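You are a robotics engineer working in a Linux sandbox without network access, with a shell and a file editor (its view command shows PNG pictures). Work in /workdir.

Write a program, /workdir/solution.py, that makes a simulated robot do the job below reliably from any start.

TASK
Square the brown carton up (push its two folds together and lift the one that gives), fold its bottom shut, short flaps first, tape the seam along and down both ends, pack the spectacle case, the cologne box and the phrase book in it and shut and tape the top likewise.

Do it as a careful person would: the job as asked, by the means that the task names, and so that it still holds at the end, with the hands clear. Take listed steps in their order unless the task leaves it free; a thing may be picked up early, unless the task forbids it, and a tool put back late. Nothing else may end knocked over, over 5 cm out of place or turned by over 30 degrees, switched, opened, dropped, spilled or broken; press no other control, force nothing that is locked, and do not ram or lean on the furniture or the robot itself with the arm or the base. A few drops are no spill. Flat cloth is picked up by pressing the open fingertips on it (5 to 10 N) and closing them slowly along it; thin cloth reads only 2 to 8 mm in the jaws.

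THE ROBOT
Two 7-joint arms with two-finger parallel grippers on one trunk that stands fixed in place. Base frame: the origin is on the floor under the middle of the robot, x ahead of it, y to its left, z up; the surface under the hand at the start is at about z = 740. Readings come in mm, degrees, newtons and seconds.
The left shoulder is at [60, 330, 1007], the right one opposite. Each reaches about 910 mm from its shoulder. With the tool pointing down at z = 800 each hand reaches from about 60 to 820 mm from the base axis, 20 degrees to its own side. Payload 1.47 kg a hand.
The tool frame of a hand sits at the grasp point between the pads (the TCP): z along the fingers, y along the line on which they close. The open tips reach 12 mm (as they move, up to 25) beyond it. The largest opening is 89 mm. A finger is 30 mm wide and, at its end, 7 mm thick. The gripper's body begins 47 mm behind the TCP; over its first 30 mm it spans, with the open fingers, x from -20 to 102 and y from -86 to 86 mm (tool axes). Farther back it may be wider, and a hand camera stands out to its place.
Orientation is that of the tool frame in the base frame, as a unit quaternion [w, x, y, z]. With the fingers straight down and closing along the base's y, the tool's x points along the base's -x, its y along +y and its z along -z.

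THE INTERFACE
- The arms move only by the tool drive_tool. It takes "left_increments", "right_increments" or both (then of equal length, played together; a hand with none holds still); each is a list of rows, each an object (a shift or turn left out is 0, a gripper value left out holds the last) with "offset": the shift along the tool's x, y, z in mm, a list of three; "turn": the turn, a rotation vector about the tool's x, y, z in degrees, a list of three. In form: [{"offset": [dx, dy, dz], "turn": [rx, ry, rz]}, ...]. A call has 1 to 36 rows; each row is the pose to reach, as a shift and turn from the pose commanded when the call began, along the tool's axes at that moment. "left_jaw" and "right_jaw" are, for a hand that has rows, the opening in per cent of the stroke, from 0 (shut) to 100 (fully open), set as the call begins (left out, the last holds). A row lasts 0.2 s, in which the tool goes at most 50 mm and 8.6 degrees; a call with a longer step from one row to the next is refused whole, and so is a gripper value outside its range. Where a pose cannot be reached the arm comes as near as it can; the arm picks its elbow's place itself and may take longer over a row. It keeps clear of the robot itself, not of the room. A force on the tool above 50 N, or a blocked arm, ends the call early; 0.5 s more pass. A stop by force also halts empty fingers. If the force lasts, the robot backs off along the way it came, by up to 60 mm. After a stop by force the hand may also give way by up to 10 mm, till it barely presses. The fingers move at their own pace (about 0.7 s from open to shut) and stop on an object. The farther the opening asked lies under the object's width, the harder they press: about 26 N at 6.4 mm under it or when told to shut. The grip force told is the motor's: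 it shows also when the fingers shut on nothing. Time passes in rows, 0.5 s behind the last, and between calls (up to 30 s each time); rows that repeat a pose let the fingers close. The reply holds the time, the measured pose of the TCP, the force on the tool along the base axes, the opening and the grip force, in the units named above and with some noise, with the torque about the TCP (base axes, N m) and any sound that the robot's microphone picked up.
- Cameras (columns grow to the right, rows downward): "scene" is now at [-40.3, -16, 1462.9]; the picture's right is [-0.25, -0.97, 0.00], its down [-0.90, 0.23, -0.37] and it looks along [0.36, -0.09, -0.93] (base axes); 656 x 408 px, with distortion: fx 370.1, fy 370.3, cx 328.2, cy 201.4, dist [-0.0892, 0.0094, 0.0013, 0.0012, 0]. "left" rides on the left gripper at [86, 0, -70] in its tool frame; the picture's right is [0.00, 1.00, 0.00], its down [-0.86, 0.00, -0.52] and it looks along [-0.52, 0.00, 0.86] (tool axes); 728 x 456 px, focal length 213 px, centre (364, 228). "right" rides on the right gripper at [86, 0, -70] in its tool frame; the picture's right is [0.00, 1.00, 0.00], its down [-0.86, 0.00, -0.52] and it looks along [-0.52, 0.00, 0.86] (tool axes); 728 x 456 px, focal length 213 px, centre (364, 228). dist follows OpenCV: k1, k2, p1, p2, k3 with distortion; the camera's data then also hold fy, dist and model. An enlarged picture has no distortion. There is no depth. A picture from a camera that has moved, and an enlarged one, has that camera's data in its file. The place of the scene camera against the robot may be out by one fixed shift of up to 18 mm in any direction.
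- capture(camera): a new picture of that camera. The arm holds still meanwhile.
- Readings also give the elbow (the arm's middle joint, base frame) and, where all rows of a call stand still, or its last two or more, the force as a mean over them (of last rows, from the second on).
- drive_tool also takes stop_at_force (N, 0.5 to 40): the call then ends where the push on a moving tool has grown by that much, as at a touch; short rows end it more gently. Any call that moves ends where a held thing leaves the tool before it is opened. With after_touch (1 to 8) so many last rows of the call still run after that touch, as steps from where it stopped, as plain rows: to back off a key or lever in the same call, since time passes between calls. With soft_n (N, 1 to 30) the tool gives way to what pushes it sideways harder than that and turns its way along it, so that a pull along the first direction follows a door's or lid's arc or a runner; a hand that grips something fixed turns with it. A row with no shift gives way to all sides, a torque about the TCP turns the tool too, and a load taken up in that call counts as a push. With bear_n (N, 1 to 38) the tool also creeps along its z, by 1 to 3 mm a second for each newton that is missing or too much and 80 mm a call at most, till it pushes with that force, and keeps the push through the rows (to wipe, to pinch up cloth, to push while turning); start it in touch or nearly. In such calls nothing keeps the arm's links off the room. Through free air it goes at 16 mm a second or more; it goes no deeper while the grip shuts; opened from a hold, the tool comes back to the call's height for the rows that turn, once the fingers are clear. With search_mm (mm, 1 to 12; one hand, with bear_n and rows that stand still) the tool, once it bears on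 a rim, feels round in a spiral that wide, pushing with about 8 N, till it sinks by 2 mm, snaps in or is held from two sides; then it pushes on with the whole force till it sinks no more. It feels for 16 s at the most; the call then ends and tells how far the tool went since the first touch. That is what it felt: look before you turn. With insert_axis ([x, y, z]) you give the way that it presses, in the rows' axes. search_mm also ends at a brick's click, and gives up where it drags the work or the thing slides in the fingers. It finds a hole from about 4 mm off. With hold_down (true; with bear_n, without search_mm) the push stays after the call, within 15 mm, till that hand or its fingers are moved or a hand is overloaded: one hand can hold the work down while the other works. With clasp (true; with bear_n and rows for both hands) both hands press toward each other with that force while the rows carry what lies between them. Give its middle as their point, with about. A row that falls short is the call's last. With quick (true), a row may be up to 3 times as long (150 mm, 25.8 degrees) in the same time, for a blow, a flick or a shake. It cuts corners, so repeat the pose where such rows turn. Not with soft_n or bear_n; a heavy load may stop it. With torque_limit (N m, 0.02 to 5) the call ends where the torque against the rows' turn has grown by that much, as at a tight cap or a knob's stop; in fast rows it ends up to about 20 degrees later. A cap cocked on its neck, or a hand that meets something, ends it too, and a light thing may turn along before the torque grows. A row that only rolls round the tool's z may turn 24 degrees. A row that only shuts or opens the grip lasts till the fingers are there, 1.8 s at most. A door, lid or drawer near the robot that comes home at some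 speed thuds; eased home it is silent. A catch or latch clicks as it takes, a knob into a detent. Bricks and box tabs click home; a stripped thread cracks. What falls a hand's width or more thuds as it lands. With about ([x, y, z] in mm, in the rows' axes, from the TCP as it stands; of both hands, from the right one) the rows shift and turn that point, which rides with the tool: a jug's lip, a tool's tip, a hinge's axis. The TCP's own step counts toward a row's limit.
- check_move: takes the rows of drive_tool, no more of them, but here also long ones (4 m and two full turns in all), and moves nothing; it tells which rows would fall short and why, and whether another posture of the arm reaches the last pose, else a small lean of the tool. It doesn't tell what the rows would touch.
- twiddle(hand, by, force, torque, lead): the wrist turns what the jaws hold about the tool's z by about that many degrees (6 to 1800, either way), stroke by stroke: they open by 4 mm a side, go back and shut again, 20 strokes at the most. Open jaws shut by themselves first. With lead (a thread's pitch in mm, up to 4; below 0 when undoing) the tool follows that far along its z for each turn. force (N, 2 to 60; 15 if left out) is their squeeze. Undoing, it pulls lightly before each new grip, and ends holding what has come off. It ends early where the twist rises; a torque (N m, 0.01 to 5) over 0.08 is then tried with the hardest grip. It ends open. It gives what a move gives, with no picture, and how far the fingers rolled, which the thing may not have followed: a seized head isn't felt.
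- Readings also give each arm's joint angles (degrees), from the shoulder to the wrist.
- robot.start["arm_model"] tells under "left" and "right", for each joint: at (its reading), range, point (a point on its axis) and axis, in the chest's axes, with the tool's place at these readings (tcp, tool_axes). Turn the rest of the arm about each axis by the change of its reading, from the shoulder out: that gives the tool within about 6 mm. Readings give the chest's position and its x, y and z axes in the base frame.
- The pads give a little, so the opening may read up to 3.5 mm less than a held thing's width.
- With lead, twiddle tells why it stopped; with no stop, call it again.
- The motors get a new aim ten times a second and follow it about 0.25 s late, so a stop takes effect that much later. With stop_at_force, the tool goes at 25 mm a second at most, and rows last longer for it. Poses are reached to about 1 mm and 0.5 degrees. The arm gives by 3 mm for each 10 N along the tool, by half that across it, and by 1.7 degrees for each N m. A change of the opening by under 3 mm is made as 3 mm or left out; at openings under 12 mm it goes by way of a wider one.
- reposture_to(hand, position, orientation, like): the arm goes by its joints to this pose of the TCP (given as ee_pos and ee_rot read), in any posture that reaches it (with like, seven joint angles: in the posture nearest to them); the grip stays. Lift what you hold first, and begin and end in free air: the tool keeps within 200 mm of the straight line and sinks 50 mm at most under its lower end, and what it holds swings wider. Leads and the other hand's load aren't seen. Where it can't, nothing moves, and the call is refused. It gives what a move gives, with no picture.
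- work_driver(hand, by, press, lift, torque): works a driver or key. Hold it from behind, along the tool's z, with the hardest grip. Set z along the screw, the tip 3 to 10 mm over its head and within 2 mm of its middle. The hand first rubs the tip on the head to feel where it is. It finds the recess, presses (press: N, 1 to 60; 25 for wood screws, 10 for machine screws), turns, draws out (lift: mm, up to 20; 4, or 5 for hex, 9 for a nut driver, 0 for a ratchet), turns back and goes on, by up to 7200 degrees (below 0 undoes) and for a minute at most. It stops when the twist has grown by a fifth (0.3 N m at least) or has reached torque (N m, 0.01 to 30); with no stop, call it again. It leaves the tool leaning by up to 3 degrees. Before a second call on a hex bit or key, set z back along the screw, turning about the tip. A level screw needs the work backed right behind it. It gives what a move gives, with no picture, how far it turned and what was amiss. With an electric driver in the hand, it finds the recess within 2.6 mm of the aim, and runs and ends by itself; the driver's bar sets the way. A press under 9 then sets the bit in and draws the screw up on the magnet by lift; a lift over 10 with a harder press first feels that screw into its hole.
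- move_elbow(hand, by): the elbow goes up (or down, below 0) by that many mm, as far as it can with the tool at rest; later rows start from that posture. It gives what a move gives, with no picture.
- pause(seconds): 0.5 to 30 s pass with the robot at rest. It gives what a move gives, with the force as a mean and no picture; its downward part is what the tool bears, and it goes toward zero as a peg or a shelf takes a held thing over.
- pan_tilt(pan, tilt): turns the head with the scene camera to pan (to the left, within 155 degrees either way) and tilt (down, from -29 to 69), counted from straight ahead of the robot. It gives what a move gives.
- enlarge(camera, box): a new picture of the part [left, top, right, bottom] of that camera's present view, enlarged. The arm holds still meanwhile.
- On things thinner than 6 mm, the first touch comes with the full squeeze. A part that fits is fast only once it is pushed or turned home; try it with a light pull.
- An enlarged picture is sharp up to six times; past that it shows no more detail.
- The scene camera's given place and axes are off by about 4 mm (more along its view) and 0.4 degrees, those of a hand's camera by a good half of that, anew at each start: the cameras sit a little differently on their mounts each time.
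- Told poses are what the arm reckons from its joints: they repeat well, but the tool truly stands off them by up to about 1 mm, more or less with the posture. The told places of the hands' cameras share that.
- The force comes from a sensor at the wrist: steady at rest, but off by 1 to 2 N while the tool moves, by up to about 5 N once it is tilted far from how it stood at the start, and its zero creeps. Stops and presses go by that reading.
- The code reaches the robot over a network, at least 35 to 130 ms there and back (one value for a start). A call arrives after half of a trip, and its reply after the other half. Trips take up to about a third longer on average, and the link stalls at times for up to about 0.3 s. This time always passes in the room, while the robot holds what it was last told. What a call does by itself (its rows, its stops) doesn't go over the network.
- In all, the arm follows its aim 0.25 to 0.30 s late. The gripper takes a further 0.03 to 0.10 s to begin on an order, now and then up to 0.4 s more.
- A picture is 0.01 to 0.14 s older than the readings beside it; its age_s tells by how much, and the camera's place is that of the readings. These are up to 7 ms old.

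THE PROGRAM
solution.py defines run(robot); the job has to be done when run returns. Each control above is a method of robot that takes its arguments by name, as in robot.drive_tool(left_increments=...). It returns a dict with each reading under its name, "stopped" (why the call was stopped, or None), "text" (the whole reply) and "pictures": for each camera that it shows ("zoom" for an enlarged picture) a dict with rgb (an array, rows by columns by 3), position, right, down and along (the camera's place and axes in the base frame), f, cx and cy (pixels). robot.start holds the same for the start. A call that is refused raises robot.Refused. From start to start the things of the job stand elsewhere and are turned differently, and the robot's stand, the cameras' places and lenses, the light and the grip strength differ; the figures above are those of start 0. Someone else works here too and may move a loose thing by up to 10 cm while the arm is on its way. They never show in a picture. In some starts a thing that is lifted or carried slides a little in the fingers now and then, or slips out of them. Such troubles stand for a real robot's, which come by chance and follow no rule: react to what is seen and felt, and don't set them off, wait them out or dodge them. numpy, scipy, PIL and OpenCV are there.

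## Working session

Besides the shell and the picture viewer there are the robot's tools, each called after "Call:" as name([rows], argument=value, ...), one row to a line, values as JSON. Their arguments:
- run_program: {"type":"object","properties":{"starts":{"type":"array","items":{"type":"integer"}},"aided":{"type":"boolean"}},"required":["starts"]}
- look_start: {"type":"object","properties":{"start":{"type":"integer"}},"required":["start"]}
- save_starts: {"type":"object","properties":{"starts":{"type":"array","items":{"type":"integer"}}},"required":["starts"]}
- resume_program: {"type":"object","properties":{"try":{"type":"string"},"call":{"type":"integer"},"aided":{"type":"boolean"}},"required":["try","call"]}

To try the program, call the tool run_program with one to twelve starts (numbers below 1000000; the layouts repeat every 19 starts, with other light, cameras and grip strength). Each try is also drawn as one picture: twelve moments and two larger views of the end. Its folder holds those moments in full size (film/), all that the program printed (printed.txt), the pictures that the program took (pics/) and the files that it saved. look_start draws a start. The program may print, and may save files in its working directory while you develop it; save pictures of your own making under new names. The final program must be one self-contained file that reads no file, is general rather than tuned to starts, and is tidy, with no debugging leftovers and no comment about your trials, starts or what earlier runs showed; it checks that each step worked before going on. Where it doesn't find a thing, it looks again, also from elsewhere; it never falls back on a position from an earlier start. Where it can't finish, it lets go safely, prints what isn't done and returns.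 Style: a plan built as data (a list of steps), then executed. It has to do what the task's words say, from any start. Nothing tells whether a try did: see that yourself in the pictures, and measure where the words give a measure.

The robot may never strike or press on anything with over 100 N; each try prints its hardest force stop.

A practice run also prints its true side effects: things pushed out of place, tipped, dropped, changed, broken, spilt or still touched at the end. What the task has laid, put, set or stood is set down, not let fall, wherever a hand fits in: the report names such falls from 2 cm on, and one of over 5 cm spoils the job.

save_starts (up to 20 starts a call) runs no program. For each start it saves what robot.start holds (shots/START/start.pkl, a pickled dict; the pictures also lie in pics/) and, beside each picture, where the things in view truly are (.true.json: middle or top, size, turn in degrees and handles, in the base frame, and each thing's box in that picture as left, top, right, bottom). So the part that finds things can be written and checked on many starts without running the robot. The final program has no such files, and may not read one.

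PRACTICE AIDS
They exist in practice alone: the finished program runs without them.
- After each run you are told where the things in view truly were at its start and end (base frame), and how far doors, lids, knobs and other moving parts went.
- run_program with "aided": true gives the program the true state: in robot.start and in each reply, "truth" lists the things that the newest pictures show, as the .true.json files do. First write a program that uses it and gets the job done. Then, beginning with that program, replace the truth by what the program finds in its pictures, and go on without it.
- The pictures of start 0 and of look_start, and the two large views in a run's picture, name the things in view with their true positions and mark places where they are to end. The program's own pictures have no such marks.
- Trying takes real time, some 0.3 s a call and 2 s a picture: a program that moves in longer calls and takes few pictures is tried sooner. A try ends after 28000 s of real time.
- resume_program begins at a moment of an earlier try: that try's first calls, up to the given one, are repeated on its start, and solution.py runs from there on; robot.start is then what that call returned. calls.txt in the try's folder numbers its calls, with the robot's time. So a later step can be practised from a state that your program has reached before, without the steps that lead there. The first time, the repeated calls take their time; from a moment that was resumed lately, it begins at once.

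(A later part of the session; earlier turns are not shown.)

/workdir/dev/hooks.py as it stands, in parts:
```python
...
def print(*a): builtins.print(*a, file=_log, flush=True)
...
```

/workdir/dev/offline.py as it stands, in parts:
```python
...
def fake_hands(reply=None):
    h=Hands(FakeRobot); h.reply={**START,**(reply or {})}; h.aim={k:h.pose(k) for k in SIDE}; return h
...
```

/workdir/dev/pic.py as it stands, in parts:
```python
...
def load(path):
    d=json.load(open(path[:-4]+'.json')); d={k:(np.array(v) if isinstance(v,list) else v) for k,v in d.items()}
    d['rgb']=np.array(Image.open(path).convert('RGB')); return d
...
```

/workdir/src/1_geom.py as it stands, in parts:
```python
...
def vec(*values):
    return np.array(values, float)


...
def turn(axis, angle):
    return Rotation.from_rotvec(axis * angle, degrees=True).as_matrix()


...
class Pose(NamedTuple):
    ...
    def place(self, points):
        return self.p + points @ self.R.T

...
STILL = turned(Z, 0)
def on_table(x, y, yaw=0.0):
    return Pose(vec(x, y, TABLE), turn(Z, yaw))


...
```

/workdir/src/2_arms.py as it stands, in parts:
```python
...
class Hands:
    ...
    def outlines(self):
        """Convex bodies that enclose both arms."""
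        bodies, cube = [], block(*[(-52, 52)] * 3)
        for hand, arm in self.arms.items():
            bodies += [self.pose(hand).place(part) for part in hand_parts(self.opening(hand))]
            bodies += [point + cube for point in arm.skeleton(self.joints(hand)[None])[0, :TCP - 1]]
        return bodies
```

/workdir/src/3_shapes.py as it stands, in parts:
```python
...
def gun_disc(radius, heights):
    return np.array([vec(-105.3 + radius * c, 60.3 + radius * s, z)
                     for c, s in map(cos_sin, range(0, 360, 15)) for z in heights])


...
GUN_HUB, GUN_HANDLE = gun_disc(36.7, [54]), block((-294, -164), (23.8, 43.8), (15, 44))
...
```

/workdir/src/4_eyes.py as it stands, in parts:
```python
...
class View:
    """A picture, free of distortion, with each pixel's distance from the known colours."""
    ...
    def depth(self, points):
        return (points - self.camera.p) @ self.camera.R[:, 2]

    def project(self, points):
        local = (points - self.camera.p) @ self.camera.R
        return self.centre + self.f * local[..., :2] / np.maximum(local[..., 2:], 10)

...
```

```bash
cd /workdir; sed -n 330,700p src/6_job.py
```

```text
        points = np.vstack([pose.place(part) for pose in poses for part in hand_parts(opening)])
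        return (fault(min(clearance(points, *obstacle) for obstacle in self.obstacles(name)), 15)
                + fault((points[:, 2] + 10 - self.room.height(points, 15)).min(), 12))

    def awkwardness(self, name, hand, grip, onward=()):
        """How badly a grip on a thing and the poses that follow suit a hand."""
        way = self.way_to(hand, self.things[name], grip)
        return self.cramped(name, way, grip.wide) + self.hands.fault_of(hand, [*way, *onward], self.room)

    def best_grip(self, name, grips, onward):
        """The least awkwardness, and the hand and grip that have it; onward(hand, grip) gives what follows."""
        self.hands.withdraw()
        return min(((self.awkwardness(name, *choice, onward(*choice)), *choice) for choice in product(SIDE, grips)),
                   key=itemgetter(0))

    def choose_grip(self, name, grips, onward):
        """The hand and grip that suit best, once the thing lies clear."""
        for draws_left in (2, 1, 0):
            least, hand, grip = self.best_grip(name, grips, onward)
            note('pack fault', least)
            if least < TOLERABLE or not draws_left:
                return hand, grip
            self.draw_clear(name, self.way_to_better_place(name, hand, grips))

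    def way_to_better_place(self, name, taker, grips):
        """The shift over the table after which a thing is best to take."""
        thing, shoulder = self.things[name], self.hands.arms[taker].points[1] * (X + Y) + TABLE * Z

        def way_fault(way):
            swept = np.vstack([thing.moved(part * way).place(rim(name)) for part in (0.25, 0.5, 0.75, 1)])
            end = thing.moved(way)
            x, y, _ = end.place(top_of(name))
            reach = np.linalg.norm((end @ grips[0].tool).p - shoulder)
            return (fault(min(clearance(swept, *obstacle) for obstacle in self.obstacles(name)), 15)
                    + min(self.cramped(name, self.way_to(taker, end, grip), grip.wide + 30) for grip in grips)
                    + fault(min(720 - reach, reach - 220), 150)
                    + fault(min(x - self.room.front, self.room.left - y) - 30, 60))

        return min((turn(Z, angle) @ X * length for angle in range(0, 360, 20) for length in (60, 100)), key=way_fault)

    def draw_clear(self, name, way):
        """With a fingertip, draws a thing that is out of reach or too hemmed in for a grip to a better place."""
        hands, thing = self.hands, self.things[name]
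        _, hand, touch = self.best_grip(name, touches(name, thing), lambda _, touch: [thing.moved(way) @ touch.tool])
        _, above, at = self.reach_for(name, hand, touch, [thing.moved(way) @ touch.tool])
        hands.feel_way({hand: [above, at.moved(6 * Z)]})
        hands.press({hand: -Z}, 6 if name in ITEMS else 14, 3.5)
        hands.shift({hand: way}, 6)
        self.things[name] = self.things[name].moved(way)
        hands.move({hand: self.way_to(hand, self.things[name], touch)[1::-1]}, 10)
        self.aim_at(name, hand, touch)

    def aim_at(self, name, hand, grip):
        self.things[name] = self.home_in(name, self.things[name], lambda seen: {hand: self.way_to(hand, seen, grip)[0]})

    def reach_for(self, name, hand, grip, onward):
        """Takes a hand over a thing, in a posture that also suits the onward poses; gives the way down."""
        self.park(OTHER[hand])
        self.enter({hand: [*self.way_to(hand, self.things[name], grip), *onward]}, {hand: grip.wide})
        self.aim_at(name, hand, grip)
        self.hands.tare(hand)
        return self.way_to(hand, self.things[name], grip)

    def take(self, name, hand, grip, onward=()):
        """Grips a thing and lifts it a little."""
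        hands = self.hands
        way = self.reach_for(name, hand, grip, onward)
        hands.feel_way({hand: way[1:]})
        hands.grip(hand, name, grip)
        seen = hands.load.first_seen = self.eyes.load_in_hand() or grip.tool.inverse()
        if abs((seen @ grip.tool).p[0]) > 14 or abs(hands.opening(hand) - grip.width) > 4.5:
            hands.let_go(grip.wide)
            raise Trouble(f'the {name} is not well in the fingers')
        self.places.setdefault(name, self.things[name])
        hands.move({hand: way[1]}, 15)

    def lower_load(self, pose):
        """Lowers the load toward a pose of the tool till it is felt to stand; tells whether it got there."""
        hands, hand = self.hands, self.hands.load.hand
        self.eyes.watch_load()
        pose = pose @ hands.slid(hand)
        hands.move({hand: pose.at_height(hands.aim[hand].p[2])})
        if not hands.move({hand: pose.moved(14 * Z)}, 15, stop_at_force=6):
            hands.shift({hand: -30 * Z}, 1.5, stop_at_force=4)
        note('seated at', hands.pose(hand).p[2] - pose.p[2])
        return hands.pose(hand).p[2] < pose.p[2] + 12

    def put_back(self):
        """Sets whatever is held down in the place that it came from."""
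        load = self.hands.load
        if load:
            way = self.way_to(load.hand, self.places[load.name], load.grip)
            self.enter({load.hand: way}, {})
            if not self.lower_load(way[-1]):
                self.hands.shift({load.hand: 40 * Z}, 15)
                self.lower_load(way[-1])
            self.hands.let_go(load.grip.wide)
            self.things[load.name] = self.places.pop(load.name)
            self.hands.shift({load.hand: 50 * Z}, 15)

    # -- the tape

    def lay_strip(self, middle):
        """One strip: up the left end, along the seam, down the right end, cut on the blade."""
        top = middle + LONG_HINGE + HALF_BOARD
        seam, low = top + ROLLER, top - TAIL
        way_in = [carrying_gun(-AT_WALL - 60, top + 85), carrying_gun(AT_WALL + 35, top + 85),
                  taping(AT_WALL + 40, top, 0)]
        way_out = [taping(-AT_WALL - 20, low + 10, 36), taping(-AT_WALL - 20, top, 30), way_in[0]]
        aside, hover = astride_seam(top + 58, 45).moved(-100 * X), astride_seam(top + 58, -55)
        ways = in_turn({'right': way_in, 'left': [aside] * 3}, {'left': [hover, astride_seam(top, -55)]},
                       {'right': [taping(AT_WALL + 12, low, 0), taping(AT_WALL, seam, 0), taping(80, seam, 0)]},
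                       {'left': [hover, aside]}, {'right': [taping(20, seam, 33), taping(-80, seam, 55)]},
                       {'left': [astride_seam(top + 50, 62), astride_seam(top, 62)]},
                       {'right': [taping(-AT_WALL, seam, 55), taping(-AT_WALL, low, 55)] + way_out})
        # Only with its fingers shut does the left hand pass the right shoulder.
        self.hands.set_jaws({'left': 0})
        self.enter(self.in_base(ways), {})
        self.follow({'right': way_in[1]}, 25)
        try:
            self.feel_way({'right': way_in[2]})
            self.aim_at_carton({'left': aside, 'right': way_in[2]})
            self.follow({'left': hover})
            self.hands.tare(*SIDE)
            self.pin_flaps(top, -55)
            require(np.all(np.less(self.eyes.watch_load(), (20, 15))), 'the tape gun has slid too far')
            self.follow({'right': way_in[2]}, 15)
            seam += self.tape_left_end(top)
            self.follow({'left': hover}, 10)
            self.hands.set_jaws({'left': 0})
            self.follow({'left': aside}, 20)
        except Trouble:
            # The arms are crossed here, and part only the way they came.
            self.hands.ease_off()
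            self.hands.shift({'left': 45 * Z, 'right': 20 * Z}, 15)
            self.hands.set_jaws({'left': 0})
            self.follow({'left': aside}, 20)
            self.follow({'right': way_in[::-1]}, 20)
            raise
        self.follow({'right': [taping(place, seam, np.interp(place, [-20, 80], [55, 0]), -9 * Z)
                               for place in sweep(76, -80, 6)]}, 12)
        peek(self, 'seam')
        self.follow({'left': astride_seam(top + 50, 62)})
        self.pin_flaps(top, 62)
        self.tape_right_end(top, seam)
        self.follow({'right': way_out}, 15)
        self.follow({'left': astride_seam(top + 40, 62)}, 10)

    def pin_flaps(self, top, along):
        """The left hand holds both long flaps down, and the carton in its place."""
        self.hands.set_jaws({'left': STROKE})
        self.follow({'left': astride_seam(top + 2, along)}, 6)
        self.hands.press({'left': -Z}, 17, 3.5)

    def tape_left_end(self, top):
        """Rolls up the wall and onto the top; gives how much higher than reckoned the roller bears there."""
        hands, along, seam = self.hands, self.carton.R[:, 1], top + ROLLER
        self.follow({'right': [taping(AT_WALL + gap, top - TAIL, 0) for gap in (12, 0)]}, 15)
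        hands.press({'right': -along}, 8, 0.8, 45)
        hands.shift({'right': (TAIL - 12) * Z}, 4)
        peek(self, 'wall 1')
        hands.shift({'right': (10 + ROLLER) * Z}, 3)
        peek(self, 'up')
        for lift in range(-1, 8, 2):
            self.follow({'right': [taping(AT_WALL - 24, seam + lift, 0)] * 3}, 3)
            if hands.force('right') @ along < 2.8:
                break
        note('lift', lift)
        peek(self, 'in')
        hands.press({'right': -Z}, 10, 3.5)
        peek(self, 'pressed')
        hands.shift({'right': -16 * along}, 4)
        peek(self, 'corner')
        require(hands.force('right') @ along < 4, 'the roller is caught on the corner')
        return hands.aim['right'].p[2] - self.in_base({'right': taping(0, seam, 0, -10 * Z)})['right'][0].p[2]

    def tape_right_end(self, top, seam):
        """Rolls over the edge and down the wall, and tilts the blade into the tape."""
        over_the_edge = [taping(-AT_WALL - 10, top + up, 55) for up in (4, -8)]
        self.follow({'right': [taping(-AT_WALL, seam, 55, -9 * Z), *over_the_edge]}, 4)
        peek(self, 'corner 2')
        self.hands.press({'right': self.carton.R[:, 1]}, 8, 0.8, 45)
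        self.hands.shift({'right': (12 - TAIL) * Z}, 4)
        peek(self, 'wall 2')
        self.follow({'right': [taping(-AT_WALL, top - TAIL, lean, 4 * Y) for lean in sweep(55, 36, 2)]})
        peek(self, 'cut')

    # -- packing

    def pack(self, name):
        hands = self.hands
        grips, seated = grips_for(ITEMS[name])
        above = seated.at_height(235)

        def onward(hand, grip):
            lifted = hands.arms[hand].in_reach((self.things[name] @ grip.tool).at_height(TABLE + 235))
            return [*by_the_far_side(lifted, self.carton @ above), self.carton @ seated]

        hand, grip = self.choose_grip(name, grips, onward)
        self.take(name, hand, grip, onward(hand, grip))
        hands.move({hand: onward(hand, grip)[:-1]}, 22)
        self.aim_at_carton({hand: above})
        require(self.lower_load(self.carton @ seated), f'the {name} does not go in')
        hands.let_go(grip.width + 7)
        hands.shift({hand: (above.p[2] - seated.p[2]) * Z}, 15)

    # -- when something has gone wrong

    def lay_out(self, name):
        """Lifts the tape gun by its tail till it hangs, and lays it out in its place, right side up."""
        hands, place = self.hands, self.places[GUN]

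        def onward(hand, grip):
            upright = turn(Z, 0 if name == GUN else 180) @ grip.tool.R
            down = [place @ laying_out(slope, upright) for slope in sweep(78, 0, 6)]
            tail, in_reach = self.things[name] @ grip.tool, hands.arms[hand].in_reach
            height = TABLE + (340 if tail.p[1] < self.carton.p[1] - 220 else 520)
            over = Pose(down[0].p, place.R @ upright)
            across = by_the_far_side(in_reach(tail.at_height(height)), in_reach(over.at_height(height)))
            return [*across, down[0].moved(30 * Z), *down]

        hand, grip = self.choose_grip(name, tail_grips(name), onward)
        self.take(name, hand, grip, onward(hand, grip))
        way = onward(hand, grip)
        hands.move({hand: way[:4]}, 20, 5)
        peek(self, 'hangs')
        hands.move({hand: way[4]}, 2, stop_at_force=3)
        peek(self, 'touch')
        hands.move({hand: way[5:]}, 10)
        peek(self, 'lies')
        hands.let_go(grip.wide)
        hands.shift({hand: 60 * Z}, 15)
        del self.things[name]
        self.things[GUN] = place

    def find_gun(self):
        """Which way up the tape gun has landed, and where."""
        options, red = [], {name: pose for name, pose in self.things.items() if SHAPES[name].colour == 'red'}
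        for view in self.viewpoints():
            view.hide([part for name, pose in red.items() for part in outline(name, pose)])
            options += [(*search(name, view, self.places[GUN], 800), name) for name in (GUN, OVERTURNED)]
            doubt, pose, name = min(options, key=itemgetter(0))
            if doubt <= SURE_FIT:
                break
        require(doubt < ROUGH_FIT, 'the tape gun is nowhere to be seen')
        return name, pose

    def retrieve_gun(self):
        """Sees to it that the tape gun can be taken again after a fall, and that the carton is still on its site."""
        self.things = {name: pose for name, pose in self.things.items() if name in ITEMS}
        self.look_around()
        name, self.things[name] = self.find_gun()
        if name == OVERTURNED or self.awkwardness(name, 'right', TAPING_GRIP) > TOLERABLE:
            self.lay_out(name)
        if np.any(np.greater(self.carton.gap(self.site), (60, 12))):
            self.roll(WORKPLACE, angle=0)

    def return_gun(self):
        if GUN in self.places:
            self.take(GUN, 'right', TAPING_GRIP)
            self.put_back()

    def recover(self):
        """Gets back to empty hands and a known table."""
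        self.hands.back_out()
        self.put_back()
        if GUN in self.places:
            self.retrieve_gun()
        else:
            self.look_around()

    def let_go_anywhere(self):
        load = self.hands.load
        if load:
            self.lower_load(self.hands.aim[load.hand].at_height(TABLE + 30))
            self.hands.let_go(load.grip.wide)

    def give_up(self):
        for measure in (self.hands.back_out, self.put_back, self.let_go_anywhere, partial(self.park, *SIDE)):
            with suppress(Trouble, ValueError):
                measure()


# ------------------------------------------------------------------ the plan

ATTEMPTS = 6


class Step(NamedTuple):
    title: str
    actions: list
    check: Callable = None    # tells whether the step's goal is reached, where the actions do not see to that


def make_plan(job):
    def carton_step(title, shape, action, *arguments):
        return Step(title, [partial(action, *arguments)], partial(job.has_become, shape))

    def tape_steps(title, shape, middle):
        actions = [partial(job.take, GUN, 'right', TAPING_GRIP), partial(job.lay_strip, middle), job.put_back]
        return [Step(title, actions, partial(job.is_taped, shape, middle)),
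                Step('leave the tape gun in its place', [job.return_gun])]

    return [
        Step('find the things', [job.align_head, job.survey]),
        Step('square the carton up', [job.slide_flat, job.square_up], partial(job.has_become, 'tube')),
        carton_step('stand it bottom up', 'upended', job.roll, WORKPLACE),
        carton_step('fold the bottom shut', 'bottom folded', job.shut_bottom),
        *tape_steps('tape the bottom', 'bottom taped', BOTTOM_UP),
        carton_step('lay it on its side', 'on its side', job.roll, WORKPLACE),
        carton_step('stand it top up', 'open', job.roll, PACKING_PLACE),
        carton_step('spread the top flaps', 'flared', job.flare_flaps),
        *[Step(f'pack the {name}', [partial(job.pack, name)], partial(job.is_packed, name)) for name in ITEMS],
        carton_step('fold the top shut', 'top folded', job.shut_top),
        *tape_steps('tape the top', 'top taped', TOP_UP),
        Step('take the hands clear', [partial(job.park, *SIDE)]),
    ]


def carry_out(job, step):
    """Tries a step till it has worked; tells whether it has."""
    for attempt in range(ATTEMPTS):
        try:
            if attempt:
                job.recover()
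                if step.check and step.check():
                    return True
            for action in step.actions:
                action()
            require(not step.check or step.check(), 'it does not look done')
            return True
        except (Trouble, ValueError) as trouble:
            print(f'Could not {step.title}: {trouble}.')
    return False


def run(robot):
    job = Job(robot)
    plan = make_plan(job)
    for number, step in enumerate(plan):
        if not carry_out(job, step):
            job.give_up()
            print('Not done: ' + '; '.join(left.title for left in plan[number:]) + '.')
            return
```

```bash
cd /workdir; cat dev/offline.py dev/gunset.py dev/hooks.py dev/build dev/bx dev/x_drop.py dev/x_flip.py; cat /tmp/crop.py
```

```text
import glob,pickle,sys,json,time
exec(''.join(open(p).read() for p in sorted(glob.glob('/workdir/src/*.py'))))
sys.path.insert(0,'/workdir/dev')
from pic import load
from PIL import Image
np.set_printoptions(precision=1,suppress=True,linewidth=170)
START=pickle.load(open('/workdir/shots/0/start.pkl','rb'))
class FakeRobot: start=START
def fake_hands(reply=None):
    h=Hands(FakeRobot); h.reply={**START,**(reply or {})}; h.aim={k:h.pose(k) for k in SIDE}; return h
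def set_joints(h,hand,q):
    p,R,_,_=h.arms[hand].forward(np.array(q,float)[None]); x,y,z,w=Rotation.from_matrix(R[0]).as_quat()
    h.reply={**h.reply,hand+'_joint angles':list(q),hand+'_ee_pos':p[0],hand+'_ee_rot':[w,x,y,z]}; h.aim[hand]=h.pose(hand)
HOME={'left':vec(-42,-38,-5,123,-3,94,-46),'right':vec(6,-50,-30,121,-23,103,-19)}
def draw(view,rgb,name,s,colours=None):
    ev=view.evidence(colours or SHAPES[name].colour); im=np.stack([np.clip(-ev,0,1)*120+ev.clip(0,1)*255,ev.clip(0,1)*255,np.clip(-ev,0,1)*160],2)*.5+np.clip(view.light*1.3,0,255)[...,None]*.5
    im=im.astype(np.uint8).copy()
    if s is not None:
        m=view.mask([s.pose.place(p) for p in SHAPES[name].parts(s.bend)]); cv2.drawContours(im,cv2.findContours(m,cv2.RETR_LIST,cv2.CHAIN_APPROX_NONE)[0],-1,(0,255,255),1)
    return im
def tile(ims,cols,w,out='/tmp/s.png'):
    ims=[cv2.resize(i,(w,int(w*456/728)),interpolation=cv2.INTER_AREA) for i in ims]
    while len(ims)%cols: ims.append(ims[0]*0)
    Image.fromarray(np.vstack([np.hstack(ims[i:i+cols]) for i in range(0,len(ims),cols)])).save(out)
def hand_boxes(w):
    t=tip_reach(w); h=w/2; k=float(np.interp(w,[0,55,64,88.7],[52,75,78.5,86]))
    B=[]
    for s in(-1,1):
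        B+=[(-15,15,*sorted((s*h,s*(h+7))),t-9,t),(-15,15,*sorted((s*h,s*(h+13))),t-43,t-9),(-20,20,*sorted((s*h*.7,s*(h+13+k)/2)),t-60,t-43),(-20,20,*sorted((s*20,s*k)),t-85,t-58)]
    return np.array(B+[(-38,38,-52,52,-110,-47),(-42,42,-42,42,-280,-110),(70,106,-15,15,-97,-65),(38,80,-10,10,-125,-95),(-57,-32,-17,17,-120,-80)],float)
def hand_points(w):
    return np.vstack([np.stack(np.meshgrid(*[np.linspace(b[2*i],b[2*i+1],max(2,int((b[2*i+1]-b[2*i])/14)+1)) for i in range(3)]),-1).reshape(-1,3) for b in hand_boxes(w)])
def box_dist(P,B):
    c=(B[:,0::2]+B[:,1::2])/2; h=(B[:,1::2]-B[:,0::2])/2; d=np.abs(P[:,None]-c)-h
    return (np.linalg.norm(np.maximum(d,0),axis=2)+np.minimum(d.max(2),0)).min(1)
def hand_gap(a,wa,b,wb): return box_dist((b.inverse()@a).place(hand_points(wa)),hand_boxes(wb)).min()
import glob,json,pickle,numpy as np,collections
out=[]
for d in sorted(glob.glob('/workdir/runs/0[5-9]*')+glob.glob('/workdir/runs/1*')):
    try: looks=[json.loads(l) for l in open(d+'/looks.jsonl')]; T=[json.loads(l) for l in open(d+'/truth.jsonl')]
    except Exception: continue
    if not looks or 'reply' not in looks[0]: continue
    G=[(x['n'],t) for x in T for t in x['truth'] if 'gun' in t['name']]
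    C=[(x['n'],t) for x in T for t in x['truth'] if t['name']=='brown carton']
    log=open(d+'/log.txt').read().split('\n')
    import re
    drops=sorted({int(m) for l in log for m in re.findall(r'check_load.*call (\d+)',l)})
    pics={c:sorted(glob.glob(f'{d}/pics/*_{c}.png'),key=lambda p:int(p.split('/')[-1].split('_')[0])) for c in('scene','left','right')}
    seen=set(); last={}
    for k in looks:
        if 'gun' not in k['shape']: last[k['shape']]=k['true'] or k['guess']
        if 'gun' not in k['shape'] or k['shape']=='tape gun' or k['load'] or tuple(k['shots'][0]) in seen: continue
        seen.add(tuple(k['shots'][0])); n=k['n']
        lo=max([x for x in drops if x<=n],default=0); hi=min([x for x in drops if x>n],default=9999)
        g=[(abs(m-n),t) for m,t in G if lo<m<hi and t['centre'][2]<800 and abs(m-n)<45]
        if not g: continue
        t=min(g,key=lambda x:x[0])[1]; c,s=k['shots'][0]
        if s>=len(pics[c]): continue
        att='side' if t['tilt']<5 else 'over' if t['tilt']>170 else ('belly' if t['handles'][0][2]<765 else 'back') if t['tilt']==90 else 'other'
        out.append(dict(run=d.split('/')[-1],n=n,pic=pics[c][s],cam=c,reply=k['reply'],true=t,att=att,guess=k['guess'],reach=k['reach'],others=dict(last),dn=min(g,key=lambda x:x[0])[0]))
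pickle.dump(out,open('/workdir/dev/gunset.pkl','wb'))
print(len(out)); 
for k,v in collections.Counter((o['run'],o['att'],tuple(int(x) for x in o['true']['centre'][:2]),o['true']['yaw']) for o in out).items(): print(k,v)

# ======================= dev hooks
import os, builtins, json, time, traceback, pickle
_log = open('log.txt', 'w'); np.set_printoptions(precision=1, suppress=True, linewidth=170)
def print(*a): builtins.print(*a, file=_log, flush=True)
_call = Hands.call; _truth = open('truth.jsonl', 'w'); Hands.n = 0; VERBOSE = False; PEEK = 1
def _state(t):
    t = {x['name'].replace('brown carton ', ''): x for x in t}; g = lambda n: str(int(t[n]['now'])) if n in t else '?'; W = ('left', 'right', 'front', 'back')
    c = t.get('brown carton')
    return f"wall {g('left wall')} {g('right wall')} B " + ' '.join(g(w + ' bottom flap') for w in W) + ' T ' + ' '.join(g(w + ' top flap') for w in W) + (f" {[int(v) for v in c['centre']]} {c['yaw']:.0f} {c['tilt']}" if c else '')
def _logged(self, name, **k):
    try: r = _call(self, name, **k)
    except Trouble as t: print(f'   {Hands.n} REFUSED', str(t)[:200]); raise
    Hands.n += 1; Hands.moved |= name != 'capture'
    for sounds in re.findall(r'heard:(.*)', r['text']): _heard.extend(w[0] for w in re.findall(r'[a-z]+', sounds) if w in ('rip', 'snap'))
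    if name == 'capture': _caps[k['camera']] += 1; _T.update({t['name'].replace('brown carton ', ''): t for t in r.get('truth') or []})
    for l in r['text'].split('\n'):
        key = l.split(':')[0]
        if not (key.startswith(('left_', 'right_', 'chest', 'head p', 'time', 'taken', 'stops so far', 'hardest press')) or 'joints allow' in key or 'cy of its own' in l or 'as was asked' in l or l in ('heard: rip', 'heard: snap') or 'tool changed' in l or l == 'every row is in reach') and l.strip(): print(f'   {Hands.n} >>', l[:170])
    if r.get('truth') and name in ('capture', 'enlarge'): _truth.write(json.dumps({'n': Hands.n, 'time': r.get('time'), 'truth': r['truth']}) + '\n'); _truth.flush()
    if name == 'reposture_to': print(f"   {Hands.n} {k['hand'][0]} q", np.array(r[k['hand'] + '_joint angles']).astype(int), *(['like', np.array(k['like']).astype(int)] if np.abs(np.array(r[k['hand'] + '_joint angles']) - k['like']).max() > 10 else []), f'fault {Arm.last:.2f}')
    if VERBOSE and name == 'drive_tool':
        for h in SIDE:
            if h + '_increments' in k: print(f'   {Hands.n} {h[0]}', self.pose(h).p, 'F', self.force(h), 'w', self.opening(h), *([self.joints(h).astype(int)] if VERBOSE > 1 else []))
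    return r
Hands.call = _logged
_plan = Hands.rank_postures
def _plan2(self, *a):
    r = _plan(self, *a); Arm.last = r[1].min(); return r
Hands.rank_postures = _plan2
_view = Eyes.view; _find = find; _T = {}; _looks = open('looks.jsonl', 'w'); _caps = dict.fromkeys(('left', 'right', 'scene'), 0)
def _view2(self, cam, hidden=()):
    if Hands.moved: _T.clear()
    Hands.moved = False; v = _view(self, cam, hidden); v.cam = cam; v.n = Hands.n; v.shot = _caps[cam]; v.reply = {k: v for k, v in self.hands.reply.items() if k.endswith(('angles', 'width', 'ee_pos', 'ee_rot'))}; v.load = self.hands.load and self.hands.load.name; return v
Eyes.view = _view2; Hands.moved = True
def _true(name, pose):
    t = _T; g = lambda n: np.array(t[n]['centre'])
    if name in ITEMS or name == 'tape gun':
        n = 'red tape gun' if name == 'tape gun' else name
        if n not in t: return None
        return (g(n) - pose.place(vec(-141.5, 50.2, 0) if name == 'tape gun' else 0 * Y))[:2], (t[n]['yaw'] - pose.yaw + 45) % 90 - 45
    if 'brown carton' not in t: return None
    dy = t['brown carton']['yaw'] + 90 - pose.yaw
    if name == 'flat': return (g('brown carton') - pose.place(70 * Y))[:2], dy
    for a, b in (('left wall', 'right wall'), ('brown carton', 'back wall')):
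        if a in t and b in t: return ((g(a) + g(b)) / 2 - pose.p)[:2], dy
def find(name, views, guess, reach):
    s = _find(name, views, guess, reach); e = _true(name, s.pose); cams = ''.join(v.cam[0] for v in views)
    print(f'   see {name} [{cams}] at', s.pose.p[:2], f'{s.pose.yaw:.1f} bend {s.bend:.0f} misfit {s.misfit:.2f} moved {guess.gap(s.pose)[0]:.0f}', *(['err', -e[0], f'{-e[1]:.1f}'] if e else []))
    _looks.write(json.dumps({'shots': [[v.cam, v.shot] for v in views], 'n': Hands.n, 'load': views[0].load, 'reply': views[0].reply, 'shape': name, 'guess': [*guess.p[:2], guess.yaw], 'reach': reach, 'true': e and [*(s.pose.p[:2] + e[0]), s.pose.yaw + e[1]]}) + '\n'); _looks.flush()
    return s
_fih = find_in_hand
def find_in_hand(name, view, tool, grip):
    s = _fih(name, view, tool, grip); o = tool.inverse() @ s.pose @ grip
    t = [t for n, t in _T.items() if n.endswith(name)]
    print(f'   inhand {name}', o.p, f'{turn_between(np.eye(3), o.R)[1]:.1f} misfit {s.misfit:.2f}', *(['true centre', tool.inverse().place(np.array(t[0]['centre']))] if t else []))
    return s
_st = shows_tape
def shows_tape(view, carton, points):
    across = carton.place(points[:, None] + np.outer([-12, -6, 6, 12, -52, -42, 42, 52], X)); tint = view.sample(view.distance['card'] - view.distance['tape'], across)
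    print('   tape', view.cam, (100 * (np.median(tint[:, :4], 1) - np.median(tint[:, 4:], 1))).astype(int)); return _st(view, carton, points)
def _inhand(job):
    load = job.hands.load
    if load:
        t = [t for t in job.hands.call('capture', camera=load.hand).get('truth') or [] if t['name'].endswith(load.name)]
        if t:
            o = job.hands.pose(load.hand).inverse().place(np.array(t[0]['centre'])); first = _held.setdefault(id(load), (o, load))[0]
            if np.linalg.norm(o - first) > 4: print('   SLID', load.name, o - first); _held[id(load)] = (o, load)
_held = {}; _heard = []; note = print
def peek(job, tag=''):
    if PEEK == 0 and tag != '':
        if tag == 'cut': print('   heard', ''.join(_heard)); _heard.clear()
        elif job.hands.load: _heard.append('|')
        return
    _inhand(job)
    r = job.hands.call('capture', camera='scene')
    if r.get('truth'): print('   peek', tag, _state(r['truth']), *(['FL', job.hands.force('left'), 'FR', job.hands.force('right'), ''.join(_heard)] if tag != '' else []))
def _save(job, i):
    f = lambda p: [*p.p[:2], p.yaw]
    json.dump({'n': Hands.n, 'shape': job.shape, 'things': {n: f(p) for n, p in job.things.items()}, 'places': {n: f(p) for n, p in job.places.items() if n == GUN}, 'room': list(map(float, job.room)), 'carton': f(job.carton), 'head': job.eyes.offsets['scene'].tolist()}, open(f'state{i}.json', 'w'))
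def _traced(f):
    def g():
        try: return f()
        except (Trouble, ValueError): print('   at', [f'{f.name}:{f.lineno}' for f in traceback.extract_tb(__import__('sys').exc_info()[2])][1:], 'call', Hands.n); raise
    return g
_carry_out = carry_out; _make_plan = make_plan; SPAN = [0, 99]
def make_plan(job):
    plan = [s._replace(actions=[_traced(a) for a in s.actions], check=s.check and _traced(s.check)) for s in _make_plan(job)]
    job.recover = _traced(job.recover); job.titles = [s.title for s in plan]; _save(job, SPAN[0])
    return plan[SPAN[0]:SPAN[1]] + [Step('extra', [partial(f, job)]) for f in EXTRA]
EXTRA = []
def carry_out(job, step):
    i = job.titles.index(step.title, getattr(job, 'at', SPAN[0])) if step.title in job.titles else 98; job.at = i
    print(f'== {i} {step.title} call {Hands.n} t {job.hands.reply["time"]:.0f}')
    ok = _carry_out(job, step); peek(job); _save(job, i + 1)
    if i == 0: print('   room', np.array(job.room), job.eyes.offsets['scene'])
    return ok
def resume(first, last, state, model):
    SPAN[:] = first, last; init = Job.__init__
    def f(self, robot):
        robot.start = {**robot.start, **model} if state else robot.start
        if 'left_ee_pos' not in robot.start: robot.start = {**robot.start, **robot.pause(seconds=.5)}
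        init(self, robot)
        if state:
            Hands.n = state['n']; self.things = {n: on_table(*v) for n, v in state['things'].items()}; self.room = Room(*state['room'])
            self.places = {n: on_table(*v) for n, v in state.get('places', {}).items()}; self.carton = on_table(*state['carton']); self.shape = state.get('shape'); self.site = self.carton; self.eyes.offsets['scene'] = vec(*state.get('head', (0, 0, 0)))
    Job.__init__ = f
#!/usr/bin/env python3
"""build [final] [truth] [v|vv] [from=RUN:STEP] [to=STEP] [extra=file]"""
import sys,glob,json,pickle,os
os.chdir('/workdir'); A=dict((a.split('=')+[1])[:2] for a in sys.argv[1:])
parts=sorted(glob.glob('src/*.py'))
s=''.join(open(p).read() for p in parts)
import re
if 'final' in A: s=re.sub(r'(?m)^ +(peek|note)\(.*\n','',s)
if 'truth' in A: s+=open('dev/truth_eyes.py').read()
if 'final' not in A:
    s+=open('dev/hooks.py').read()
    if 'v' in A or 'vv' in A: s+='VERBOSE = %d\n'%(2 if 'vv' in A else 1)
    if 'quiet' in A: s+='PEEK = 0\n'
    first,state,model=0,None,None
    if 'from' in A:
        run,first=map(int,A['from'].split(':')); d=glob.glob(f"runs/{run:03d}_start{A.get('s','*')}")[0]; state=json.load(open(f'{d}/state{first}.json'))
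        st=pickle.load(open('shots/%d/start.pkl'%(int(d.split('start')[1])%19),'rb')); model={k:st[k] for k in('arm_model','chest position','chest axes')}
        print('resume',os.path.basename(d),state['n'])
    s+=f"resume({first}, {int(A.get('to',99))}, {state!r}, {model!r})\n"
    if 'extra' in A: s+=open(A['extra']).read()
open('solution.py','w').write(s); compile(s,'solution.py','exec')
#!/usr/bin/env python3
import pickle,sys,os
st=pickle.load(open('/workdir/shots/%d/start.pkl'%(int(sys.argv[2])%19),'rb')); m={k:st[k] for k in('arm_model','chest position','chest axes')}
open('/tmp/x.py','w').write(f'MODEL = {m!r}\n'+open(sys.argv[1]).read())
os.system('/workdir/dev/build quiet extra=/tmp/x.py')
import random
_play = Hands.play; _rng = random.Random()
BUDGET = {'gun': _rng.uniform(0, 5000), 'item': _rng.uniform(0, 2400)}
def _play2(self, rows, openings=None, **options):
    load = self.load; kind = load and ('gun' if load.name == GUN else 'item' if load.name in ITEMS else None)
    if kind in BUDGET and load.hand in rows and load.first_seen:
        way = [self.aim[load.hand]] + rows[load.hand]
        for i, (a, b) in enumerate(zip(way, way[1:])):
            BUDGET[kind] -= a.gap(b)[0]
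            if BUDGET[kind] < 0:
                del BUDGET[kind]
                _play(self, {h: r[:i + 1] for h, r in rows.items()}, openings, **options)
                print('INJECT', load.name, 'at', self.aim[load.hand].p.astype(int), 'call', Hands.n + 2)
                self.set_jaws({load.hand: load.opening + 7}); self.set_jaws({load.hand: load.grip.tight})
                return _play(self, {h: r[i:] for h, r in rows.items()}, None, **options)
    return _play(self, rows, openings, **options)
Hands.play = _play2
def gunpeek(job, tag):
    r = job.hands.call('capture', camera='scene'); t = [t for t in r.get('truth') or [] if 'gun' in t['name']]
    r = job.hands.call('capture', camera='right'); t += [t for t in r.get('truth') or [] if 'gun' in t['name']]
    h = job.hands
    print('   gun', tag, *([t[0]['centre'], t[0]['yaw'], t[0]['tilt'], 'in tool', h.pose('right').inverse().place(np.array(t[0]['centre']))] if t else []), 'F', h.force('right'), 'w', h.opening('right'), h.pose('right').p)
peek = lambda job, tag='': gunpeek(job, tag)
def exp(job):
    job.places[GUN] = job.things[GUN]; job.shape = 'bottom folded'; print('home', job.places[GUN].p, job.places[GUN].yaw)
    job.recover()
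EXTRA.append(exp)
import sys; sys.path.insert(0,'/workdir/dev')
from pic import *
def crop(path,c,half=190,size=320):
    p=load(path); uv=proj(p,np.array(c,float))[0]; d=(np.array(c)-p['position'])@p['along']; r=half*p['f']/d
    M=np.array([[size/2/r,0,size/2-uv[0]*size/2/r],[0,size/2/r,size/2-uv[1]*size/2/r]])
    im=cv2.warpAffine(p['rgb'],M,(size,size),flags=cv2.INTER_CUBIC); im=np.clip(im*(230/np.percentile(im,97)),0,255).astype(np.uint8).copy()
    cv2.putText(im,path.split('/')[-1][:-4],(4,14),0,.5,(255,255,0),1); return im
if __name__=='__main__':
    a=[crop(f'/workdir/runs/078_start154/pics/{n}.png',(587,-768,786)) for n in ('282_scene','287_left','292_right','301_right')]
    b=[crop(f'/workdir/runs/078_start158/pics/{n}.png',(596,-743,789)) for n in ('205_scene','210_left','215_right','225_right')]
    Image.fromarray(np.vstack([np.hstack(a),np.hstack(b)])).save('/tmp/s.png')
```

```bash
cd /workdir; python3 /tmp/crop.py; python3 - <<'E'
import pickle,collections
S=pickle.load(open('dev/gunset.pkl','rb'))
print(collections.Counter(o['att'] for o in S))
for k,v in collections.Counter((o['run'],o['att'],tuple(int(x) for x in o['true']['centre']),o['true']['yaw']) for o in S if o['att'] in('belly','back','other')).items(): print(k,v)
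print(S[0]['true'], S[0]['others'], S[0]['guess'])
E
nproc; cat dev/pic.py
```

```text
Counter({'belly': 138, 'over': 83, 'side': 59, 'back': 41, 'other': 6})
('060_start81', 'other', (378, -89, 779), 42.0) 3
('060_start81', 'other', (377, -87, 779), 40.0) 3
('061_start92', 'belly', (419, -638, 786), 46.0) 27
('065_start92', 'belly', (419, -638, 786), 46.0) 6
('065_start92', 'belly', (347, -596, 786), 76.0) 31
('065_start92', 'belly', (421, -639, 786), 45.0) 13
('065_start92', 'belly', (348, -595, 786), 76.0) 17
('066_start92', 'belly', (419, -638, 786), 46.0) 6
('066_start92', 'belly', (379, -608, 786), 64.0) 5
('078_start154', 'belly', (587, -768, 786), -22.0) 33
('078_start158', 'back', (597, -744, 789), 108.0) 13
('078_start158', 'back', (596, -744, 789), 108.0) 9
('078_start158', 'back', (596, -743, 789), 108.0) 19
{'name': 'red tape gun', 'centre': [448.0, -672.0, 768.0], 'size': [307.0, 125.0, 58.0], 'yaw': 85.0, 'tilt': 174, 'foot_top_z': [725.0, 810.0], 'handles': [[423.0, -764.0, 761.0]]} {} [754.0, -769.0, 0.0]
2
import json, numpy as np, cv2
from PIL import Image
def load(path):
    d=json.load(open(path[:-4]+'.json')); d={k:(np.array(v) if isinstance(v,list) else v) for k,v in d.items()}
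    d['rgb']=np.array(Image.open(path).convert('RGB')); return d
def ray(c,uv):
    uv=np.atleast_2d(np.asarray(uv,float)); fy=c.get('fy',c['f'])
    if 'dist' in c and c['dist'] is not None:
        K=np.array([[c['f'],0,c['cx']],[0,fy,c['cy']],[0,0,1.]])
        xy=cv2.undistortPoints(uv[:,None,:],K,np.asarray(c['dist'],float))[:,0]
    else: xy=(uv-[c['cx'],c['cy']])/[c['f'],fy]
    return xy[:,:1]*c['right']+xy[:,1:]*c['down']+c['along']
def onz(c,uv,z):
    d=ray(c,uv); return c['position']+d*((z-c['position'][2])/d[:,2:])
def proj(c,P):
    Q=np.atleast_2d(P)-c['position']; z=Q@c['along']; x=Q@c['right']/z; y=Q@c['down']/z
    if 'dist' in c and c['dist'] is not None:
        k1,k2,p1,p2,k3=c['dist']; r2=x*x+y*y; g=1+k1*r2+k2*r2*r2+k3*r2**3
        x,y=x*g+2*p1*x*y+p2*(r2+2*x*x), y*g+p1*(r2+2*y*y)+2*p2*x*y
    return np.c_[x*c['f']+c['cx'],y*c.get('fy',c['f'])+c['cy']]
def tri(obs):
    A=np.zeros((3,3)); b=np.zeros(3)
    for c,uv in obs:
        d=ray(c,uv)[0]; d/=np.linalg.norm(d); M=np.eye(3)-np.outer(d,d); A+=M; b+=M@c['position']
    return np.linalg.solve(A,b)
def sheet(paths,out,cols=3,w=600):
    ims=[]
    for p in paths:
        im=np.array(Image.open(p).convert('RGB')); im=cv2.resize(im,(w,int(w*456/728)),interpolation=cv2.INTER_AREA)
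        cv2.putText(im,p.split('/')[-1][:-4],(4,14),0,0.5,(255,255,0),1); ims.append(im)
    while len(ims)%cols: ims.append(ims[0]*0)
    Image.fromarray(np.vstack([np.hstack(ims[i:i+cols]) for i in range(0,len(ims),cols)])).save(out)
if __name__=='__main__':
    import sys,glob
    run=sys.argv[1]; run=glob.glob(f'/workdir/runs/{int(run):03d}_*')[0]
    cols=int(sys.argv[2]); w=int(sys.argv[3])
    ps=sorted(glob.glob(run+'/pics/*.png'))
    sel=sys.argv[4:]
    def ok(p):
        n=p.split('/')[-1]; k=int(n.split('_')[0])
        if not sel: return k>0
        kinds=[s for s in sel if s.isalpha()]; rs=[s for s in sel if not s.isalpha()]
        if kinds and not any(s in n for s in kinds): return False
        if not rs: return k>0
        return any((int(s.split('-')[0])<=k<=int(s.split('-')[-1])) for s in rs)
    ps=[p for p in ps if ok(p)]; print(len(ps),[p.split('/')[-1][:-4] for p in ps])
    sheet(ps,'/tmp/s.png',cols,w)
```

View /tmp/s.png

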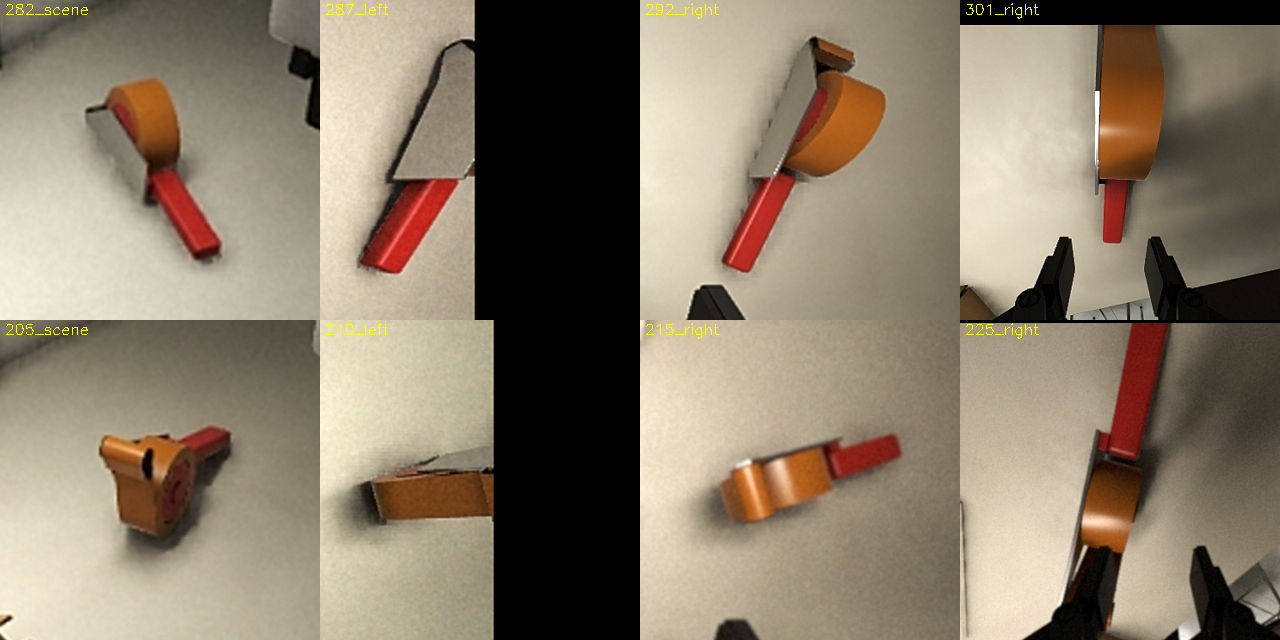

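```bash
cd /workdir; cp -r src /tmp/src_bak_078; cat dev/do; cat > /tmp/tg.py <<'E'
exec(open('/workdir/dev/offline.py').read())
import collections
SET=pickle.load(open('/workdir/dev/gunset.pkl','rb'))
ATT={'side':STILL,'over':Pose(68*Z,turn(Y,-4)@turn(X,180)),'belly':Pose(14.6*Z,turn(Y,-7.4)@turn(X,90)),'back':Pose(146.4*Z,turn(Y,-21)@turn(X,-90))}
def true_pose(o):
    A=ATT[o['att']]; c,h=A.place(vec(-141.5,50.2,29)),A.place(vec(-232,33.8,29.5)); C,H=np.array(o['true']['centre']),np.array(o['true']['handles'][0])
    yaw=math.degrees(math.atan2(*(C-H)[1::-1])-math.atan2(*(c-h)[1::-1])); R=turn(Z,yaw); p=C-R@c
    return on_table(p[0],p[1],yaw)
def view_of(o):
    return View(load(o['pic']),fake_hands(o['reply']).outlines())
E
cat > /tmp/t1.py <<'E'
exec(open('/tmp/tg.py').read())
ROLL=gun_disc(53.5,[6,54]); PLATE=np.array([(-181,17,0),(-181,76,0),(-100,76,0),(10,20,0),(10,-10,0),(-10,-12,0)],float)
WEB=np.array([(12*c,12*s,z) for c,s in map(cos_sin,range(0,360,45)) for z in (6,54)]+[(-100,10,6),(-100,10,54)],float)
pick=[]; seen=set()
for o in SET:
    k=(o['run'][3:],o['att'],o['cam'],o['pic'] if o['cam']=='right' and o['att']=='back' else 0)
    if o['att']=='other' or k in seen: continue
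    seen.add(k); pick.append(o)
ims=[]
for o in pick:
    if o['cam']=='left': continue
    v=view_of(o); T=true_pose(o)@ATT[o['att']]
    p=load(o['pic']); c=np.array(o['true']['centre']); uv=v.project(c); r=190*v.f/v.depth(c)
    if not(0<uv[0]<v.light.shape[1] and 0<uv[1]<v.light.shape[0]): continue
    rgb=p['rgb']
    if p.get('dist') is not None:
        given, ideal = (np.array([[fx, 0, v.centre[0]], [0, fy, v.centre[1]], Z]) for fx, fy in ((p['f'], p['fy']), (v.f, v.f)))
        rgb=cv2.undistort(rgb,given,np.array(p['dist'],float),None,ideal)
    size=300; s=size/2/r; M=np.array([[s,0,size/2-uv[0]*s],[0,s,size/2-uv[1]*s]])
    im=cv2.warpAffine(rgb,M,(size,size),flags=cv2.INTER_CUBIC); im=np.clip(im*(230/np.percentile(im,97)),0,255).astype(np.uint8).copy()
    for part,col in((ROLL,(0,255,0)),(GUN_HANDLE,(0,255,255)),(PLATE,(0,0,255)),(WEB,(255,0,255))):
        cv2.polylines(im,[cv2.convexHull(np.int32(v.project(T.place(part))@M[:,:2].T+M[:,2]))],True,col,1)
    cv2.putText(im,o['run']+' '+o['att'],(3,12),0,.4,(255,255,0),1); ims.append((o['att'],im))
print(collections.Counter(a for a,_ in ims))
sel=[i for a in ATT for i in [im for b,im in ims if b==a][:10][1::2][:5]]
while len(sel)%5: sel.append(sel[0]*0)
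Image.fromarray(np.vstack([np.hstack(sel[i:i+5]) for i in range(0,len(sel),5)])).save('/tmp/s.png')
E
python3 /tmp/t1.py
```

```text
#!/bin/bash
# run a python edit script from stdin with ed.py loaded
cd /workdir/dev && python3 -c "from ed import *
import sys; exec(sys.stdin.read())"
Counter({'side': 23, 'over': 18, 'back': 17, 'belly': 4})
```

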